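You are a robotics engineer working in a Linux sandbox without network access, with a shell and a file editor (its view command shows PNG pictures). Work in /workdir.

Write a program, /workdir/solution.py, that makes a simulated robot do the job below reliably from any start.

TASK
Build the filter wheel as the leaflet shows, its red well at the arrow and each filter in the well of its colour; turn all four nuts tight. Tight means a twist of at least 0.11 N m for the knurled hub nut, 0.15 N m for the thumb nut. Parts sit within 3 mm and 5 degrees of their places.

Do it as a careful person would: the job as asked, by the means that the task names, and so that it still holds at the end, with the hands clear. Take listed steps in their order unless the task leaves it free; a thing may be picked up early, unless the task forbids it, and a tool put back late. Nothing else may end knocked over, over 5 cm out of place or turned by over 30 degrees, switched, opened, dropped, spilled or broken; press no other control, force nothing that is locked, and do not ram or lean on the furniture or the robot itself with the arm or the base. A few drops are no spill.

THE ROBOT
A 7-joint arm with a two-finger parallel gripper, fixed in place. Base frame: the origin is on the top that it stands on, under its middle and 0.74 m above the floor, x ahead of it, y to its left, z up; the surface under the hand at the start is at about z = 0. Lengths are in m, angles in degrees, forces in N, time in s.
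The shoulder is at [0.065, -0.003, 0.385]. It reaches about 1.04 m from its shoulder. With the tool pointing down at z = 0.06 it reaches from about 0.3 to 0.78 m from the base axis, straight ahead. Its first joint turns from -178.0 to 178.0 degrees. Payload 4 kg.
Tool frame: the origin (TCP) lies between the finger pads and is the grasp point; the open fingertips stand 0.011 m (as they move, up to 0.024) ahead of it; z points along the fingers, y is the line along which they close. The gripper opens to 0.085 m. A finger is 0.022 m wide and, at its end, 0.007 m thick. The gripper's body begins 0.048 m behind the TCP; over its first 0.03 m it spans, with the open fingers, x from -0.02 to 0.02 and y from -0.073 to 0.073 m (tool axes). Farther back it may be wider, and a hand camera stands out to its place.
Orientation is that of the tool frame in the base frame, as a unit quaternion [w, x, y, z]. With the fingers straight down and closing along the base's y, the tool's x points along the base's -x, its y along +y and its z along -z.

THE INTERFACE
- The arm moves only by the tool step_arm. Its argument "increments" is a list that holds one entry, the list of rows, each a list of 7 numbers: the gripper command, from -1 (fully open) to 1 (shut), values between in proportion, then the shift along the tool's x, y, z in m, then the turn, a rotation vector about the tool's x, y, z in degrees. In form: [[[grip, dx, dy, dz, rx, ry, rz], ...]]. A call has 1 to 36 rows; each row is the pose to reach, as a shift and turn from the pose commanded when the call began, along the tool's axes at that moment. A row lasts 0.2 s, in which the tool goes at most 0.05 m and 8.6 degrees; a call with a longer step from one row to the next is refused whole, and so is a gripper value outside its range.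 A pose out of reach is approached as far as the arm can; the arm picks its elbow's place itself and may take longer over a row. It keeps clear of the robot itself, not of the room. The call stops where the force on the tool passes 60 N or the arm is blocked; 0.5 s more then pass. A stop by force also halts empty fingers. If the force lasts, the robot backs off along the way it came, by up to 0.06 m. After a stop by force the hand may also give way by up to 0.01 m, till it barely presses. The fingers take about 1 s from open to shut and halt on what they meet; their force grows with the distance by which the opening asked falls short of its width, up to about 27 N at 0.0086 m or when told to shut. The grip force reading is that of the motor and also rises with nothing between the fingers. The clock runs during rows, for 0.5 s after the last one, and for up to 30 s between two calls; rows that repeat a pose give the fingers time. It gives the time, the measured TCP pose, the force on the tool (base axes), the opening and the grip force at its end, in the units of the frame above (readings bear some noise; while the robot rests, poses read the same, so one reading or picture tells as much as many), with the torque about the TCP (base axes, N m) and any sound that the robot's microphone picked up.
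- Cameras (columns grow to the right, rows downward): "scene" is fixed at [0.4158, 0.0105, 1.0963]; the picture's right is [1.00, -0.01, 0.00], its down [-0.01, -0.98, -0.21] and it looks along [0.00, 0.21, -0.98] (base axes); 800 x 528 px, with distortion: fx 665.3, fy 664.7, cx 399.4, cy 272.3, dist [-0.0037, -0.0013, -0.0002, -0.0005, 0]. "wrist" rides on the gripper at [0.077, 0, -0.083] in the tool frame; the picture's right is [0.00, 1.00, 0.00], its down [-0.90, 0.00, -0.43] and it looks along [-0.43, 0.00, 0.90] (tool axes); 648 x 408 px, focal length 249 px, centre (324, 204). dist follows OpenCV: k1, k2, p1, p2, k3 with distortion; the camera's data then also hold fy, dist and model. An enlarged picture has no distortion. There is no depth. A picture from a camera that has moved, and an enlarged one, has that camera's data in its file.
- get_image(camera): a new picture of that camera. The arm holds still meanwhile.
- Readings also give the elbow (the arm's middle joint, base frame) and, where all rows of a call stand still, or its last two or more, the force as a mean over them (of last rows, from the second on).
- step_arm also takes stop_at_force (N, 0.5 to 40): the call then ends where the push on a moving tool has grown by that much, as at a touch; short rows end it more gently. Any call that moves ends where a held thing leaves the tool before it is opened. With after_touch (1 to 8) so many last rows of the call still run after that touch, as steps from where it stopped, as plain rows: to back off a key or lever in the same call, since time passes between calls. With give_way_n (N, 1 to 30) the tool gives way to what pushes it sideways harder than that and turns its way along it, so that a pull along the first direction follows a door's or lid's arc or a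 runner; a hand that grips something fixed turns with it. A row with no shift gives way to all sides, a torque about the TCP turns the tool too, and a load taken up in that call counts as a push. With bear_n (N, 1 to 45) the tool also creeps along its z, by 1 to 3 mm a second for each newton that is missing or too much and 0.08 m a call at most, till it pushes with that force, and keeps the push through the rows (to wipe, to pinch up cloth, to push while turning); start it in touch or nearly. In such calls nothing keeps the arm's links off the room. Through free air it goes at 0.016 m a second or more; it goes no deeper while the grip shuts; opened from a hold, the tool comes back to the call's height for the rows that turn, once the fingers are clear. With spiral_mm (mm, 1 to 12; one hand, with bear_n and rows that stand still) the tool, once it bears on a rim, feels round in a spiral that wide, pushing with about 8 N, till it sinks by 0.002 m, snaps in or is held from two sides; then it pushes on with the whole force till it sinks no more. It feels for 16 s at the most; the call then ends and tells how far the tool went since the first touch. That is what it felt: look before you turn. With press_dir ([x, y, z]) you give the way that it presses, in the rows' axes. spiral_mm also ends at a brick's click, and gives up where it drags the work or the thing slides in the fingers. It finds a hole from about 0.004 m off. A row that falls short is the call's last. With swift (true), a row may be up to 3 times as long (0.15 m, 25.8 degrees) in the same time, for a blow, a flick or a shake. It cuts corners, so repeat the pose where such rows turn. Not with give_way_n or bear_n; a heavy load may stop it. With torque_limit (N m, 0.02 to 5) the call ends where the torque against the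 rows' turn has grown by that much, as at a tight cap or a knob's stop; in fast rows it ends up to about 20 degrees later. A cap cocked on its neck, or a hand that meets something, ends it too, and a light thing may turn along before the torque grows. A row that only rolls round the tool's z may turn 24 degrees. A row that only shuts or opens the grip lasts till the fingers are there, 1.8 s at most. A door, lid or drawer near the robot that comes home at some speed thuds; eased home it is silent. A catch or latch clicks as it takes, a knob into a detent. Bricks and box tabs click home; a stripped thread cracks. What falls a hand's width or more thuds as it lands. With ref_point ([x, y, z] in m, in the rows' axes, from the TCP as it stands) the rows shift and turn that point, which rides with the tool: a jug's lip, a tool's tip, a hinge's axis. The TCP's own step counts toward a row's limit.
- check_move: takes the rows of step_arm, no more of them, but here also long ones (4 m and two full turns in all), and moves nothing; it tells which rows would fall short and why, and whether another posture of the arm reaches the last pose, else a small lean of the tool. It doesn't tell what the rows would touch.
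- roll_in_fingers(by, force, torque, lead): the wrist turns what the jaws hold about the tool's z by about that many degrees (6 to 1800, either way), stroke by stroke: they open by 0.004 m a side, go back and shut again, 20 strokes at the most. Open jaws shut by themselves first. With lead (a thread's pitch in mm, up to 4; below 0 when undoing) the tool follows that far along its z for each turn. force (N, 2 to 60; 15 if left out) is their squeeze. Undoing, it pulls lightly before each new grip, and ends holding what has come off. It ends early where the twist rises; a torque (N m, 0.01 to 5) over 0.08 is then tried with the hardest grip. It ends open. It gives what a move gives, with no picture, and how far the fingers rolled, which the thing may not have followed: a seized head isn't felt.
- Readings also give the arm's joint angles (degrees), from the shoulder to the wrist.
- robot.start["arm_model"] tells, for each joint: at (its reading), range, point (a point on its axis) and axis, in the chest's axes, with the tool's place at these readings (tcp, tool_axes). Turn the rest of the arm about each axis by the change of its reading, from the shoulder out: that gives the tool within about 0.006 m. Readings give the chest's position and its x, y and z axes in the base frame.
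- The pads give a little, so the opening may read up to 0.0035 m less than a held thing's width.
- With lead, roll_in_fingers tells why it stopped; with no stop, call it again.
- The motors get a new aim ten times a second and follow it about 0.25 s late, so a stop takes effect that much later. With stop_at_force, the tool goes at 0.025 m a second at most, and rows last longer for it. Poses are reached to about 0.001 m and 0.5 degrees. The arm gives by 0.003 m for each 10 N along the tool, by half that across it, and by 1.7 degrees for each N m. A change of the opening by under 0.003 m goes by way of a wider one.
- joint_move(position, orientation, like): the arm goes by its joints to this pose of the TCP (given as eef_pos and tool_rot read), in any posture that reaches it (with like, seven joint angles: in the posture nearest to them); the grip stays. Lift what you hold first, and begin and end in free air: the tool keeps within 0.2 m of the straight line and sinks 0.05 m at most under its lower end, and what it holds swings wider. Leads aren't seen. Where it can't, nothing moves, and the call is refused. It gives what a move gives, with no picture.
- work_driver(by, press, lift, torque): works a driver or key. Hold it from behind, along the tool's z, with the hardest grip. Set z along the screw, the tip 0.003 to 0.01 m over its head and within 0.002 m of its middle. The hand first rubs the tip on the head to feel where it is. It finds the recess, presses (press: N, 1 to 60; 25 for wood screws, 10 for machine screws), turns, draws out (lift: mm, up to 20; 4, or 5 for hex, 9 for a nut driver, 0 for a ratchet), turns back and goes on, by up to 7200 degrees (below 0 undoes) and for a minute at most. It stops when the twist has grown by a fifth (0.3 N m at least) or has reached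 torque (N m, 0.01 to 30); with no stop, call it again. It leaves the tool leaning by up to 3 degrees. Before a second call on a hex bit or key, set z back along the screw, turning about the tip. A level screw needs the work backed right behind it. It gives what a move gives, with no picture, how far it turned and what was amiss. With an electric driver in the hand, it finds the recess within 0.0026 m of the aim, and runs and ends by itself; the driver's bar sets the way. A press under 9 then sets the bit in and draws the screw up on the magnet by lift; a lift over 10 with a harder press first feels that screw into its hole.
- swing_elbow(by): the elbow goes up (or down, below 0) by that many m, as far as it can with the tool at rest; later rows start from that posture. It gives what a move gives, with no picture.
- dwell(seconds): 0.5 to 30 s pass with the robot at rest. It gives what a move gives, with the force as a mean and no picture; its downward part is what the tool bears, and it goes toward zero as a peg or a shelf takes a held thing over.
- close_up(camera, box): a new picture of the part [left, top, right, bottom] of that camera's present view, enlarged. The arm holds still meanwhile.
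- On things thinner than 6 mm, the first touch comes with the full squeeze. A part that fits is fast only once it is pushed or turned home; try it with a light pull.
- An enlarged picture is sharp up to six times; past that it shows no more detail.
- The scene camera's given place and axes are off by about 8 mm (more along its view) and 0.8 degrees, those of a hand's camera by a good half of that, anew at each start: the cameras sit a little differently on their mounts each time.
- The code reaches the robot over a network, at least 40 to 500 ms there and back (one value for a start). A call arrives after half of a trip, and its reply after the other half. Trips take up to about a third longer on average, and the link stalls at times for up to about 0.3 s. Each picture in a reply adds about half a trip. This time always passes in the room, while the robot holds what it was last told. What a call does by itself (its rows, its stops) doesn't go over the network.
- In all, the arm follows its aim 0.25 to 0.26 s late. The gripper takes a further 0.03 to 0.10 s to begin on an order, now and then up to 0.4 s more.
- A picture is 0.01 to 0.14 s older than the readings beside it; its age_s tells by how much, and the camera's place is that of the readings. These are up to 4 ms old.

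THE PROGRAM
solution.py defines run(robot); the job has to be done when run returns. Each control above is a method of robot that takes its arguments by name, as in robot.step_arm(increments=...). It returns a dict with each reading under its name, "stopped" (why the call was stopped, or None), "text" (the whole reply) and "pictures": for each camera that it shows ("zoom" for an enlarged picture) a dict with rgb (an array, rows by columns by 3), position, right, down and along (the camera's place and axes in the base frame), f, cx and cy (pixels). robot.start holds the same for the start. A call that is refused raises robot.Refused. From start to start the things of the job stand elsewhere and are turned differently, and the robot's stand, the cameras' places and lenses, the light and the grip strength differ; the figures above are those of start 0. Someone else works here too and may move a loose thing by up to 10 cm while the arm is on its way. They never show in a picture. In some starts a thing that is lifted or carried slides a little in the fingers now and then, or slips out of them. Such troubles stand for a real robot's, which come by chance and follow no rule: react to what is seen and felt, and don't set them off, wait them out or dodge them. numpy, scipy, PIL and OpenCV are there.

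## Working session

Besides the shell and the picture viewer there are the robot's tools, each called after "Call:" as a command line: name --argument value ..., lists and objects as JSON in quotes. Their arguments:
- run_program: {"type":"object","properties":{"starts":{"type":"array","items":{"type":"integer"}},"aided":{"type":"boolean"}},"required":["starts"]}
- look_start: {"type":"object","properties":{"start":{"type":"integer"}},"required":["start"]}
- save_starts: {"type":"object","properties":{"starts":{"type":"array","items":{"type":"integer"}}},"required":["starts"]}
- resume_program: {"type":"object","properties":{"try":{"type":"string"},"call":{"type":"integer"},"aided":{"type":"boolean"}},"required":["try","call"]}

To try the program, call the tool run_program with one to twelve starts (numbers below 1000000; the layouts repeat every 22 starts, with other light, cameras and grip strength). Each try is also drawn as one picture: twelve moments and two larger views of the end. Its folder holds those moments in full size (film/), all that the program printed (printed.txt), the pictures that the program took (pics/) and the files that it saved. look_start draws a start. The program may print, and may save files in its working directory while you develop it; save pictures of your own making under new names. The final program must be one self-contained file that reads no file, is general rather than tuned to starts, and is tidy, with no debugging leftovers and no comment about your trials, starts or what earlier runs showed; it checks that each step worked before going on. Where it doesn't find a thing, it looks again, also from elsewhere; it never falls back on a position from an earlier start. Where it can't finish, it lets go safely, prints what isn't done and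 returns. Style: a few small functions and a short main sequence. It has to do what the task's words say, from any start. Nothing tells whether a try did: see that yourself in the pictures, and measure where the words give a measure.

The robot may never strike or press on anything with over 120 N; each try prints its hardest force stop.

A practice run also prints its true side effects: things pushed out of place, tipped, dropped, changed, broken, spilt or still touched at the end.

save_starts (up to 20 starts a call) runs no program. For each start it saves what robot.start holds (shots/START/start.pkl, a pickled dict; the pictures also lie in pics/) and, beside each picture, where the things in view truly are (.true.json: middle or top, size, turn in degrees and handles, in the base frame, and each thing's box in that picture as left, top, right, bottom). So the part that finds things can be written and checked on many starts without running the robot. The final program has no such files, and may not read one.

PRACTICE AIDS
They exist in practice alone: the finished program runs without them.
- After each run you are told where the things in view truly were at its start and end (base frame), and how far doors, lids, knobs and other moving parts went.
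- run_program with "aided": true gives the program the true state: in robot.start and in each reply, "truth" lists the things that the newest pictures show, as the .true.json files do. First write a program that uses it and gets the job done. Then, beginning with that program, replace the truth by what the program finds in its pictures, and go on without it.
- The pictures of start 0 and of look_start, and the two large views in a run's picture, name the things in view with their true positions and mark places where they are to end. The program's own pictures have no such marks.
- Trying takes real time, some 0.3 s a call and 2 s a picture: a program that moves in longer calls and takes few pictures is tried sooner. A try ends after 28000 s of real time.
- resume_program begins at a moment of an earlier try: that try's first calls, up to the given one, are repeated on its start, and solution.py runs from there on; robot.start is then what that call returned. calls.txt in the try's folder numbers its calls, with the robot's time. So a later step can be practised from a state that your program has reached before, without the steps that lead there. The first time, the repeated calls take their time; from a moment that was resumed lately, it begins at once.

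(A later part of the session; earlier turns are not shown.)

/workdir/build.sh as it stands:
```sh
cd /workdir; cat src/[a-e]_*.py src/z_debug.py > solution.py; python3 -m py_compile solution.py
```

```bash
cd /workdir && sh build.sh && wc -l src/*.py solution.py && cat src/a_model.py src/b_vision.py
```

```text
   131 src/a_model.py
   521 src/b_vision.py
   225 src/c_arm.py
   211 src/d_table.py
   460 src/e_task.py
    58 src/z_debug.py
  1606 solution.py
  3212 total
"""Builds the filter wheel model: finds the parts, stacks them as the leaflet shows, tightens the nuts.

Lengths are in metres and angles in degrees unless a name says otherwise.
"""
import copy
from dataclasses import dataclass, replace

import cv2
import numpy as np
from scipy import ndimage
from scipy.optimize import least_squares
from scipy.spatial.transform import Rotation

MM = 0.001
UP = np.array([0.0, 0.0, 1.0])


# ------------------------------------------------------------------ the kit

@dataclass(frozen=True)
class Kind:
    """Shape of a kind of part, in mm."""
    radius: float       # of its footprint
    height: float
    rings: tuple        # (radius, height) of the round edges seen from above
    face: tuple         # (radius, height) at which its colour shows
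    colours: tuple
    grip: tuple         # width between the pads, and height of the fingertips over its foot
    body: tuple         # (radius, bottom, top) of its cylinders, the widest first
    leans: tuple = ()   # how far from upright it can come to rest after a fall


CELL_COLOURS = ('green', 'yellow', 'red', 'white', 'purple', 'blue')
KINDS = {
    'bush': Kind(11, 12, ((10.7, 12), (7.0, 12)), (9, 12), ('orange', 'yellow'), (22, 3), ((10.8, 0, 12),), (90,)),
    'wheel': Kind(64, 18, ((64, 9), (12.8, 18)), (24, 9), ('black',), (26, 11), ((64, 0, 18),)),
    'cell': Kind(14, 15, ((13.8, 15), (11.2, 15)), (12.5, 15), CELL_COLOURS, (28, 8), ((13.9, 0, 15),), (90,)),
    'disc': Kind(33, 13, ((33, 3), (12.6, 13), (6.5, 13)), (9.5, 13), ('white',), (25.5, 5), ((33, 0, 13),)),
    'hub nut': Kind(13, 12, ((12.6, 12), (3.7, 12)), (9, 12), ('red',), (26, 3),
                    ((12.7, 4, 12), (8, 0, 4)), (40, 90, 180)),
    'spacer': Kind(8, 37.4, ((7.7, 37.4), (3.8, 37.4)), (6, 37.4), ('white',), (16, 22), ((7.8, 0, 37.4),), (90,)),
    'cover': Kind(21.4, 18.4, ((21.4, 18.4), (16.4, 18.4)), (19, 18.4), ('black',), (42.5, 8.5), ((21.4, 0, 18.4),)),
    'thumb nut': Kind(11.5, 13, ((11.2, 13), (3.7, 13)), (9, 13), ('yellow', 'orange', 'white'), (23, 4),
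                      ((11.3, 5, 13), (7.8, 0, 5)), (55, 90, 180)),
}

KEYED = ('wheel', 'cover')     # the parts whose yaw matters

# The base's frame has its origin under the spindle, and the arrow on its -y axis.
BASE_TOP = 16 * MM
BASE_HALF = np.array([94.55, 93.1]) * MM
BASE_MIDDLE = np.array([0, 1.6, 0]) * MM
SENSOR = np.array([0, -43.9, 16.9]) * MM
POSTS = np.array([[0, 78, 0], [-75, -55, 0], [75, -55, 0]]) * MM
WELL_ANGLES = {'red': -90, 'yellow': -30, 'green': 30, 'blue': 90, 'purple': 150, 'white': 210}
WELL_CIRCLE = 44 * MM
WHEEL_SEAT = 28 * MM
COVER_PLATE = 6 * MM
COVER_MIDDLE, COVER_HALF = np.array([0, 11, 0]) * MM, np.array([87.9, 79]) * MM
COVER_CORNERS = COVER_MIDDLE + np.array([[-1, -1, 0], [1, -1, 0], [1, 1, 0], [-1, 1, 0]]) * np.r_[COVER_HALF, 0]
BOARD_WIDTH, BOARD_LENGTH, BOARD_LEAN = 0.412, 0.296, 30.7


# ------------------------------------------------------------------ geometry

def wrap(angle):
    return (angle + 180) % 360 - 180


def unit(angle):
    """Level unit vectors at these headings."""
    a = np.radians(angle)
    return np.stack([np.cos(a), np.sin(a), 0 * a], -1)


def bearing(vector):
    return np.degrees(np.arctan2(vector[1], vector[0]))


def apart(a, b):
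    """Distance on the table."""
    return np.linalg.norm(np.asarray(a)[..., :2] - np.asarray(b)[..., :2], axis=-1)


def turned(vectors, yaw):
    yaw = np.asarray(yaw, float)[..., None] if np.ndim(yaw) else yaw
    v = np.asarray(vectors, float)
    return v[..., :1] * unit(yaw) + v[..., 1:2] * unit(yaw + 90) + v[..., 2:] * UP


def placed(points, pose):
    """Points of a thing's own frame at the pose (x, y, yaw), or at each of many poses."""
    pose = np.asarray(pose, float)
    origin = pose * [1, 1, 0]
    return turned(points, pose[..., 2]) + (origin[:, None] if pose.ndim > 1 else origin)


def ring(centre, radius, count=40):
    """A level circle as an edge: its points and its direction at each."""
    angles = np.arange(count) * 360 / count
    return np.stack([np.asarray(centre) + radius * unit(angles), unit(angles + 90)])


def line(a, b, count=24):
    a, b = np.asarray(a, float), np.asarray(b, float)
    return np.stack([np.linspace(a, b, count), np.tile((b - a) / np.linalg.norm(b - a), (count, 1))])


def polygon(corners, count):
    return joined(line(corners[i - 1], corners[i], count) for i in range(len(corners)))


def joined(edges):
    return np.concatenate(list(edges), 1)


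def edges_at(edges, pose):
    return placed(edges[0], pose), turned(edges[1], np.asarray(pose)[..., 2])


def best_of(score, *ranges):
    """Grid search: the best combination of values from the ranges, and its score."""
    grid = np.stack(np.meshgrid(*ranges, indexing='ij'), -1).reshape(-1, len(ranges))
    scores = np.concatenate([score(chunk) for chunk in np.array_split(grid, len(grid) // 2000 + 1)])
    return grid[np.argmax(scores)], scores.max()


def span(middle, half, step):
    count = round(half / step)
    return middle + step * np.arange(-count, count + 1)


# ------------------------------------------------------------------ pictures

class Picture:
    """An undistorted picture and the pose of its camera."""

    def __init__(self, raw, position, mount=np.zeros(6)):
        self.rgb = raw['rgb'].astype(np.float32)
        self.focal, self.centre = raw['f'], np.array([raw['cx'], raw['cy']]) - 0.5
        axes = np.stack([raw['right'], raw['down'], raw['along']], 1)
        self.given = np.array(position, float), Rotation.from_matrix(axes).as_matrix()
        self.tensor = None
        self.correct(mount)

    def correct(self, mount):
        """Applies the camera's mounting error: a shift and a turn (radians) in its own axes."""
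        position, axes = self.given
        self.position = position + axes @ mount[:3]
        self.axes = axes @ Rotation.from_rotvec(mount[3:6]).as_matrix()

    def project(self, points):
        local = (points - self.position) @ self.axes
        return local[..., :2] / np.maximum(local[..., 2:], 1e-3) * self.focal + self.centre

    def on_level(self, pixels, z):
        rays = np.insert((np.asarray(pixels) - self.centre) / self.focal, 2, 1, -1) @ self.axes.T
        return self.position + rays * (z - self.position[2]) / np.minimum(rays[..., 2:], -0.1)

    def shows(self, points, border=3):
        pixels = self.project(points)
        return np.all((pixels > border) & (pixels < np.array(self.rgb.shape[1::-1]) - border), -1)

    def sample(self, points, image=None):
        return lookup(self.rgb if image is None else image, self.project(points))

    def pixel_size(self, point):
        return np.linalg.norm(point - self.position) / self.focal

    def normals(self, points, directions):
        step = self.project(points + 0.1 * MM * directions) - self.project(points)
        step /= np.linalg.norm(step, axis=-1, keepdims=True) + 1e-12
        return step[..., ::-1] * [1, -1]

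    def agreement(self, points, directions, shift=0):
        """Up to 1 for each point: how well an edge of the picture, so many pixels away, follows its direction."""
        if self.tensor is None:
            self.tensor = edge_tensor(self.rgb, 1.0)
        n, t = self.normals(points, directions), lookup(self.tensor, self.project(points) + shift)
        return t[..., 0] * (n[..., 0] ** 2 - n[..., 1] ** 2) + t[..., 1] * 2 * n[..., 0] * n[..., 1]

    def edge_score(self, points, directions):
        return self.agreement(points, directions).mean(-1)

    def nearest_edges(self, points, directions, reach):
        """The strongest edge within reach of each point: its pixel, its normal and a weight."""
        pixels, normals = self.project(points), self.normals(points, directions)
        size = self.pixel_size(points.mean(0))
        offsets = span(0, max(2, reach / size) + 1, 0.25)
        across = pixels[:, None] + offsets[:, None] * normals[:, None]
        along = normals[:, None, ::-1] * [1, -1]
        profile = np.mean([lookup(self.rgb, across + k * along) for k in (-1, 0, 1)], 0)
        slope = np.linalg.norm(ndimage.gaussian_filter1d(profile, 3, axis=1, order=1), axis=2) * 4
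        peak = slope[:, 1:-1].argmax(1) + 1
        before, top, after = (slope[np.arange(len(peak)), peak + k] for k in (-1, 0, 1))
        shift = offsets[peak] + np.clip(0.125 * (after - before) / np.maximum(2 * top - before - after, 1e-6), -0.2, 0.2)
        found = (peak > 3) & (peak < len(offsets) - 4) & (top > 2.5) & self.shows(points)
        return pixels + shift[:, None] * normals, normals, found * size / MM

    def patch(self, point, size, count=160):
        """A square of the view round a point, with pixels of this size there."""
        other, scale = copy.copy(self), self.pixel_size(point) / size
        corner = self.project(point) * scale - count / 2
        other.rgb = cv2.warpAffine(cv2.GaussianBlur(self.rgb, (0, 0), 0.4 / scale), np.c_[scale * np.eye(2), -corner],
                                   (count, count), borderMode=cv2.BORDER_REPLICATE)
        other.focal, other.centre, other.tensor = self.focal * scale, self.centre * scale - corner, None
        return other

    def blue_only(self):
        """The same view with nothing but how much bluer than red each pixel is."""
        other = copy.copy(self)
        other.rgb = np.dstack([0.3 * (self.rgb[..., 2] - self.rgb[..., 0])] * 3)
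        return other


def lookup(image, pixels):
    """The image's values at these pixels, 0 outside it."""
    flat = np.clip(pixels.reshape(-1, 2), -9, 9999).astype(np.float32)
    padded = np.resize(flat, (len(flat) // 1024 + 1, 1024, 2))
    values = cv2.remap(image, padded, None, cv2.INTER_LINEAR)
    return values.reshape((-1,) + image.shape[2:])[:len(flat)].reshape(pixels.shape[:-1] + image.shape[2:])


def edge_tensor(rgb, blur):
    """Cosine and sine of twice each pixel's edge normal, faded out where the contrast is faint."""
    image = cv2.GaussianBlur(np.log(rgb + 40), (0, 0), blur)
    gx, gy = cv2.Sobel(image, -1, 1, 0) / 8, cv2.Sobel(image, -1, 0, 1) / 8
    xx, xy, yy = (gx * gx).sum(2), (gx * gy).sum(2), (gy * gy).sum(2)
    return np.dstack([xx - yy, 2 * xy]) / (cv2.dilate(xx + yy, np.ones((3, 3))) * 0.8 + 0.02 ** 2)[..., None]


def fit(pictures, model, guess, scale, reaches):
    """Refines the parameters of model(parameters, picture) -> edges till these lie on the pictures' edges.

    Gives the parameters, and for each edge point whether a picture's edge runs through it.
    """
    values = np.array(guess, float)
    for reach in reaches:
        seen = [picture.nearest_edges(*model(values, picture), reach) for picture in pictures]

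        def misses(trial):
            parts = []
            for picture, (pixels, normals, weights) in zip(pictures, seen):
                points = model(trial, picture)[0]
                parts.append(((picture.project(points) - pixels) * normals).sum(1) * weights)
            return np.concatenate(parts + [0.02 * (trial - guess) / scale])

        result = least_squares(misses, values, loss='cauchy', f_scale=reach / MM / 4, x_scale=scale, max_nfev=15)
        values = result.x
    used = np.concatenate([weights for _, _, weights in seen]) > 0
    return values, used & (np.abs(result.fun[:len(used)]) < 0.5)


# ------------------------------------------------------------------ finding things

@dataclass(eq=False)
class Thing:
    kind: str
    pose: np.ndarray    # x, y, yaw
    colour: str
    score: float
    lean: float = 0.0   # of its axis from upright, toward the yaw
    floor: float = 0.0  # the height of what it rests on

    @property
    def foot(self):
        return np.r_[self.pose[:2], self.floor]

    @property
    def axes(self):
        return Rotation.from_euler('yz', [self.lean, self.pose[2]], degrees=True).as_matrix()

    @property
    def middle(self):
        """Of its widest cylinder."""
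        radius, *ends = body_of(self.kind).T
        lean = np.radians(self.lean)
        return self.foot + UP * np.max(radius * np.sin(lean) - np.array(ends) * np.cos(lean))


@dataclass
class Sighting:
    """How a part differs from where it should be, as a hand with this heading sees it."""
    heading: float
    score: float
    ahead: float        # mm
    aside: float        # mm
    turn: float = 0.0
    pitch: float = 0.0

    @property
    def change(self):
        """Of the pose (x, y, yaw)."""
        return turned([self.ahead, self.aside, 0], self.heading) * MM + UP * self.turn

    def agrees(self, within):
        return self.score > 0.25 and np.hypot(self.ahead, self.aside) < within and abs(self.turn) < 4.5


def colour_names(rgb, table):
    """Names the colour of each pixel, balanced against the table's grey."""
    hue, saturation, value = cv2.split(cv2.cvtColor(np.float32(rgb / np.maximum(table, 1)), cv2.COLOR_RGB2HSV))
    hues = np.array(['red', 'orange', 'yellow', 'green', 'blue', 'purple', 'red'])
    return np.where((saturation < 0.3) | (value < 0.25), np.where(value < 0.5, 'black', 'white'),
                    hues[np.searchsorted([15, 35, 80, 180, 250, 325], hue)])


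def colour_name(samples, table):
    return str(colour_names(np.median(samples, 0)[None, None], table)[0, 0])


def table_colour(picture, point):
    around = joined(ring(point * [1, 1, 0], radius) for radius in (0.025, 0.05, 0.08, 0.11))[0]
    samples = picture.sample(around[picture.shows(around)])
    grey = samples[np.ptp(samples, axis=1) < 0.3 * samples.max(1, initial=1)]
    bright = grey[grey.sum(1) >= np.median(grey.sum(1))] if len(grey) else np.full((1, 3), 170.0)
    return np.median(bright, 0)


def ring_kernels(radius, step):
    """Two kernels that sum an edge tensor round a circle."""
    offsets = span(0, radius + 3 * step, step)
    x, y = np.meshgrid(offsets, offsets)
    weight = np.exp(-0.5 * ((np.hypot(x, y) - radius) / (0.6 * step)) ** 2)
    angle = 2 * np.arctan2(y, x)
    return np.float32([np.cos(angle), np.sin(angle)]) * weight / weight.sum()


def well_place(colour):
    return WELL_CIRCLE * unit(WELL_ANGLES[colour])


def part_edges(kind):
    """The edges that a part shows from any side, in its own frame."""
    edges = [ring(UP * z * MM, radius * MM) for radius, z in KINDS[kind].rings]
    if kind == 'wheel':
        edges += [ring(well_place(colour) + UP * 9.3 * MM, 19.3 * MM, 24) for colour in WELL_ANGLES]
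    if kind == 'cover':
        edges += [ring(SENSOR * [1, 1, 0] + UP * 13.4 * MM, radius * MM) for radius in (16.4, 12.7)]
    return joined(edges)


def silhouette(edge, eye, foot, top, outer=True):
    """The outline of a wall along an anticlockwise edge: its foot (mm) where it faces the eye, else its top."""
    points, directions = edge
    facing = ((np.cross(directions, UP) * (eye - points)).sum(1) > 0) == outer
< truncated lines 356-386 >
...oint, score):
    """Checks a ring pattern against the rest of that kind's looks. Gives the Thing, or None."""
    kind, pose = KINDS[name], point.copy()
    face = ring(point + UP * kind.face[1] * MM, kind.face[0] * MM)[0]
    if not picture.shows(face).all():
        return None
    table = table_colour(picture, point)
    colour = colour_name(picture.sample(face), table)
    if colour not in kind.colours:
        return None
    if name == 'wheel':
        pose[2] = wheel_yaw(picture, point)
    if name in KEYED:
        yaws = span(pose[2], 3 if name == 'wheel' else 180, 1)
        pose, score = best_of(lambda poses: picture.edge_score(*edges_at(part_edges(name), poses)),
                              [point[0]], [point[1]], yaws)
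    if name == 'cell':
        score -= 0.4 * max(0, *(picture.edge_score(*ring(point + UP * 12 * MM, bore * MM)) for bore in (3.7, 7)))
    if name == 'spacer':
        score = 0.7 * score + 0.3 * picture.edge_score(*flank_edges(picture, point, 8 * MM, 30 * MM))
    if name == 'thumb nut' and colour == 'white':
        rim = ring(point + UP * 9 * MM, 11.5 * MM)[0]
        rim = rim[np.argsort(apart(rim, picture.position))[:10]]
        if colour_name(picture.sample(rim), table) not in ('yellow', 'orange'):
            return None
    return Thing(name, pose, colour, float(score))


def ground_grid(picture, middle, half):
    """Points 1 mm apart on what the picture shows of a square of the table."""
    corners = picture.on_level(np.array([[0, 0], [0, 1], [1, 0], [1, 1]]) * picture.rgb.shape[1::-1], 0.01)
    low = np.maximum(corners.min(0)[:2], middle[:2] - half)
    high = np.maximum(np.minimum(corners.max(0)[:2], middle[:2] + half), low + 0.03)
    x, y = np.meshgrid(np.arange(low[0], high[0], MM), np.arange(low[1], high[1], MM))
    return np.dstack([x, y, 0 * x])


def edges_from_above(picture, grid):
    """The edge tensor of the picture as laid on a level grid."""
    smooth = cv2.GaussianBlur(picture.rgb, (0, 0), 0.4 * MM / picture.pixel_size(grid.mean((0, 1))))
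    return edge_tensor(picture.sample(grid, smooth), 0.6)


def find_parts(picture, middle, half):
    """All that looks like an upright part within a square of the table."""
    ground, tensors, things = ground_grid(picture, middle, half), {}, []
    for name, kind in KINDS.items():
        rings, score = kind.rings, 0
        for radius, z in rings:
            if z not in tensors:
                tensors[z] = edges_from_above(picture, ground + UP * z * MM)
            for plane, kernel in zip(cv2.split(tensors[z]), ring_kernels(radius * MM, MM)):
                score = score + cv2.filter2D(plane, -1, kernel, borderType=cv2.BORDER_CONSTANT) / len(rings)
        peaks = (score > 0.3) & (score == cv2.dilate(score, np.ones((15, 15))))
        things += [examine(picture, name, point, value) for point, value in zip(ground[peaks], score[peaks])]
    return [thing for thing in things if thing and thing.score > 0.33]


def body_of(kind):
    """The part's cylinders, with their ends counted from the middle of the widest."""
    body = np.array(KINDS[kind].body) * MM
    return body - body[0, 1:].mean() * np.array([0, 1, 1])


def footprint(thing):
    """Radius and height of an upright cylinder round the part."""
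    radius, height = KINDS[thing.kind].radius * MM, KINDS[thing.kind].height * MM
    return (np.hypot(radius, height / 2), 2 * radius) if thing.lean % 180 else (radius, height)


def body_edges(thing, eye, gap=1.2 * MM):
    """The edges that a round part shows to an eye, however it lies."""
    body, bore = body_of(thing.kind), KINDS[thing.kind].rings[-1][0] * MM
    view = (eye - thing.middle) @ thing.axes / np.linalg.norm(eye - thing.middle)
    rims = [(radius, z) for radius, *ends in [*body, (bore, body[:, 1].min(), body[:, 2].max())] for z in ends]
    flanks = [(radius * unit(bearing(view) + side), low, high) for radius, low, high in body for side in (-90, 90)]
    edges = joined([ring(UP * z, radius, round(2 * np.pi * radius / gap)) for radius, z in rims]
                   + [line(at + UP * low, at + UP * high, round((high - low) / gap)) for at, low, high in flanks])
    rays = edges[0, :, None, None] + np.array([0.7, 1.5, 3, 6, 10, 15])[:, None, None] * MM * view
    hidden = np.any((apart(rays, UP) < body[:, 0] - 1e-5) & (rays[..., 2] > body[:, 1]) & (rays[..., 2] < body[:, 2]), (1, 2))
    points, directions = edges[:, ~hidden & (np.abs(edges[1] @ view) < 0.87)] @ thing.axes.T
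    return points + thing.middle, directions


def body_pixels(picture, thing):
    """Every ninth of the pixels that a round part covers."""
    mask = np.zeros(picture.rgb.shape[:2], np.uint8)
    for radius, *ends in body_of(thing.kind):
        rims = joined(ring(UP * z, radius, 24) for z in ends)[0] @ thing.axes.T + thing.middle
        cv2.fillConvexPoly(mask, cv2.convexHull(np.int32(picture.project(rims) * 16)), 1, shift=4)
    return np.argwhere(mask[::3, ::3].T) * 3.0


def tint(rgb, table, colours):
    """For each pixel: 1 where it has one of these colours, -1 where not, 0 where that can't be told from the table."""
    names = colour_names(rgb, table)
    if colours == ('white',):
        return np.float32(np.isin(names, ('white', 'black'))) - 1
    return np.float32(np.where(names == 'white', -1.0 * (rgb.max(2) < 250), 2.0 * np.isin(names, colours) - 1))


def match_body(picture, colouring, guess, yaws, reach, step):
    """The best pose near a guess for a round part with its lean, and how much speaks for it in edges and colour."""
    shifts = np.stack(np.meshgrid(span(0, reach, step), span(0, reach, step), 0), -1).reshape(-1, 3)
    moves = (picture.project(guess.middle + shifts) - picture.project(guess.middle))[:, None]
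    area, matches = (3 * picture.pixel_size(guess.middle) / MM) ** 2, []
    for yaw in yaws:
        thing = replace(guess, pose=np.r_[guess.pose[:2], yaw])
        agreement = picture.agreement(*body_edges(thing, picture.position), moves)
        colour = lookup(colouring, body_pixels(picture, thing) + moves)
        evidence = (agreement - 0.3).sum(1) + 0.2 * area * colour.sum(1)
        best = evidence.argmax()
        score = agreement[best].mean() + 0.2 * colour[best].mean()
        matches.append((evidence[best], replace(thing, pose=thing.pose + shifts[best], score=score)))
    return max(matches, key=lambda match: match[0])


def colours_of(part):
    return (part.colour,) if part.kind == 'cell' else KINDS[part.kind].colours


def resting_pose(picture, guess):
    """The small part that is about at the guess, the way it lies: upright, on its side or upside down."""
    table = table_colour(picture, guess.foot)
    coarse, fine = [(view, cv2.GaussianBlur(tint(view.rgb, table, colours_of(guess)), (0, 0), 1))
                    for view in (picture.patch(guess.middle, size * MM) for size in (0.7, 0.45))]
    matches = []
    for lean in (0, *KINDS[guess.kind].leans):
        half = 180 * (lean % 180 > 0)
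        _, thing = match_body(*coarse, replace(guess, lean=lean), span(0, half, 10), 9 * MM, MM)
        matches.append(match_body(*fine, thing, span(thing.pose[2], half / 20, 1.5), 1.2 * MM, 0.3 * MM))
    log('  rest', guess.kind, guess.foot, [(m[1].lean, round(float(m[0])), round(float(m[1].score), 2)) for m in matches])
    return max(matches, key=lambda match: match[0])[1]


def likely_spots(picture, middle, half, colours):
    """Places of the table with a small patch of these colours, or for white a cluster of edges; the clearest first."""
    grid = ground_grid(picture, middle, half) + UP * 10 * MM
    marks = tint(picture.sample(grid), table_colour(picture, grid.mean((0, 1))), colours)
    if colours == ('white',):
        marks = marks + np.linalg.norm(edges_from_above(picture, grid), axis=2)
    marks = np.maximum(marks, 0) * picture.shows(grid)
    cluster = cv2.GaussianBlur(marks, (0, 0), 9) - 0.7 * cv2.GaussianBlur(marks, (0, 0), 22)
    peaks = (cluster > 0.08) & (cluster == cv2.dilate(cluster, np.ones((21, 21))))
    return grid[peaks][np.argsort(-cluster[peaks])] * [1, 1, 0]


def distinct(things):
    """Keeps the best reading of each spot; a large part wins over the rings that it bears."""
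    kept = []
    for thing in sorted(things, key=lambda t: -t.score - 0.3 * (t.kind in KEYED and t.score > 0.45)):
        if all(apart(thing.pose, other.pose) > 0.9 * MM * (KINDS[other.kind].radius + 8) for other in kept):
            kept.append(thing)
    return kept


def sight(picture, kind, foot, yaw, sideways=3.2):
    """Compares a part that the hand camera sees from close by with the place where its foot should be."""
    heading, top = bearing(picture.given[1][:, 0]) + 90, UP * KINDS[kind].height * MM
    points, directions = (turned(part, yaw) for part in close_edges(kind, turned(picture.position - foot, -yaw)))
    shown = picture.shows(points + foot)

    def edges(ahead, aside, turn=0, pitch=0):
        spin = Rotation.from_rotvec(UP * turn + unit(heading + 90) * pitch, degrees=True).as_matrix()
        return (points[shown] - top) @ spin.T + top + foot + turned([ahead, aside, 0], heading) * MM, directions[shown] @ spin.T

    def score(grid):
        return np.array([picture.edge_score(*edges(*row)) for row in grid])

    if shown.mean() < 0.3:
        return Sighting(heading, 0, 0, 0)
    rough, _ = best_of(score, span(0, 8, 0.4), span(0, sideways, 0.4))
    if kind in KEYED:
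        rough, _ = best_of(score, [rough[0]], [rough[1]], span(0, 8, 0.25))
        rough, _ = best_of(score, span(rough[0], 2, 0.4), [rough[1]], span(rough[2], 0.5, 0.5), span(0, 10, 2))
    values, _ = fit([picture], lambda values, _: edges(*values), rough, np.ones(len(rough)), [0.9 * MM, 0.5 * MM])
    return Sighting(heading, score([values])[0], *values)


def base_edges(picture, pose):
    """The sensor's rim and the top edges of the plate, but for those whose side faces the camera."""
    eye = turned(picture.position - pose * [1, 1, 0], -pose[2]) - BASE_MIDDLE
    edges = [ring(SENSOR, 11.8 * MM)]
    for axis in (0, 1):
        for sign in (-1, 1):
            if sign * eye[axis] < BASE_HALF[axis]:
                middle = BASE_MIDDLE + UP * BASE_TOP + sign * BASE_HALF[axis] * np.eye(3)[axis]
                edges.append(line(middle - 0.08 * np.eye(3)[1 - axis], middle + 0.08 * np.eye(3)[1 - axis], 30))
    return joined(edges)


def blueness(picture):
    red, green, blue = cv2.split(picture.rgb)
    return (blue - red) / (blue + red + 30)


def find_base(picture, middle, half, yaw=None, step=2 * MM):
    """The base's pose from its blue plate, or None. The dark sensor tells which way it faces, unless a yaw is known."""
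    x, y = np.meshgrid(span(middle[0], half, step), span(middle[1], half, step))
    blue = blueness(picture)
    mask = np.uint8(picture.sample(np.dstack([x, y, 0 * x + BASE_TOP]), blue) > 0.38)
    for outline in cv2.findContours(mask, cv2.RETR_EXTERNAL, cv2.CHAIN_APPROX_NONE)[0]:
        (column, row), sides, angle = cv2.minAreaRect(outline)
        if all(abs(side * step - 0.192) < 0.016 for side in sides):
            centre = np.array([x[0, 0] + column * step, y[0, 0] + row * step, 0])
            poses = np.array([centre - turned(BASE_MIDDLE, turn) + UP * turn for turn in wrap(angle + np.arange(4) * 90)])
            if yaw is not None:
                return poses[np.argmin(np.abs(wrap(poses[:, 2] - yaw)))]
            sensor = picture.sample(placed(ring(SENSOR, 7 * MM)[0], poses), blue).mean(1)
            if np.sort(sensor)[0] < 0.7 * np.sort(sensor)[2]:
                return poses[np.argmin(sensor)]
    return None


def on_board(across, up):
    """Points of the leaflet's board, in a frame at the middle of its foot with y to the back."""
    across, up = np.broadcast_arrays(across, up)
    lean = np.radians(BOARD_LEAN)
    return np.stack([across, up * np.sin(lean), up * np.cos(lean) + 4 * MM], -1).reshape(-1, 3)


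def find_leaflet(picture, base):
    """The pose of the leaflet's board: a printed rectangle with plain surroundings, facing the base."""
    grey = np.log(picture.rgb.min(2) + 40)
    busy = cv2.GaussianBlur(np.float32(cv2.morphologyEx(grey, cv2.MORPH_GRADIENT, np.ones((3, 3))) > 0.2), (0, 0), 2)
    half = BOARD_WIDTH / 2
    inside = on_board(*np.meshgrid(np.linspace(0.02 - half, half - 0.02, 13), np.linspace(0.02, 0.26, 9)))
    around = np.concatenate([on_board(np.linspace(-half, half, 20), -0.02)]
                            + [on_board(side * (half + 0.02), np.linspace(0, 0.28, 10)) for side in (-1, 1)])

    def poses_of(grid):
        return base * [1, 1, 0] + grid[:, :1] * unit(grid[:, 2]) + grid[:, 1:2] * unit(grid[:, 2] + 90) + grid[:, 2:] * UP

    def printed(grid):
        poses = poses_of(grid)
        return picture.sample(placed(inside, poses), busy).mean(1) - picture.sample(placed(around, poses), busy).mean(1)

    rough = poses_of(best_of(printed, span(0, 0.24, 0.02), span(0.3, 0.18, 0.015), np.arange(-180, 180, 5))[0][None])[0]
    outline = joined([line(*on_board([-half, half], 0), 40)]
                     + [line(*on_board(across, [0, 0.27]), 16) for across in (-half, half)])
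    return best_of(lambda poses: picture.edge_score(*edges_at(outline, poses)),
                   span(rough[0], 0.05, 3 * MM), span(rough[1], 0.05, 3 * MM), span(rough[2], 15, 0.8))


def behind_board(picture, leaflet, point):
    """Whether the line of sight to a point of the table passes through the leaflet."""
    half = BOARD_WIDTH / 2 + 0.005
    corners = placed(on_board([-half, half, half, -half], [0, 0, BOARD_LENGTH, BOARD_LENGTH]), leaflet)
    shadow = picture.position + (corners - picture.position) * picture.position[2] / np.maximum(
        picture.position[2] - corners[:, 2:], 0.01)
    return cv2.pointPolygonTest(np.float32(shadow[:, :2]), tuple(point[:2].tolist()), False) > 0


def calibrate(pictures, base):
    """From several views of the base: the hand camera's mounting error, the base's pose and the table's level."""
    edges = {picture.blue_only(): base_edges(picture, base) for picture in pictures}

    def model(values, picture):
        picture.correct(values[:6])
        points, directions = edges_at(edges[picture], values[6:9])
        return points + UP * values[9], directions

    values, matched = fit(list(edges), model, np.r_[np.zeros(6), base, 0], np.r_[[MM] * 8, 0.3, 0.2 * MM],
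                          np.array([14, 10, 6, 3, 1.5, 0.8, 0.5]) * MM)
    return values[:6], values[6:9], values[9], matched.mean()


def refine_base(picture, guess):
    """The base's exact pose, or None where too little of its outline matches, lengthwise or crosswise."""
    edges = base_edges(picture, guess)
    pose, matched = fit([picture.blue_only()], lambda values, _: edges_at(edges, values), guess,
                        np.array([MM, MM, 1]), np.array([6, 3, 1.5, 0.7]) * MM)
    support = (edges[1][matched, :2] ** 2).sum(0)
    log('  base', (pose - guess) * [1e3, 1e3, 1], support)
    return pose if support.min() > 14 else None
```

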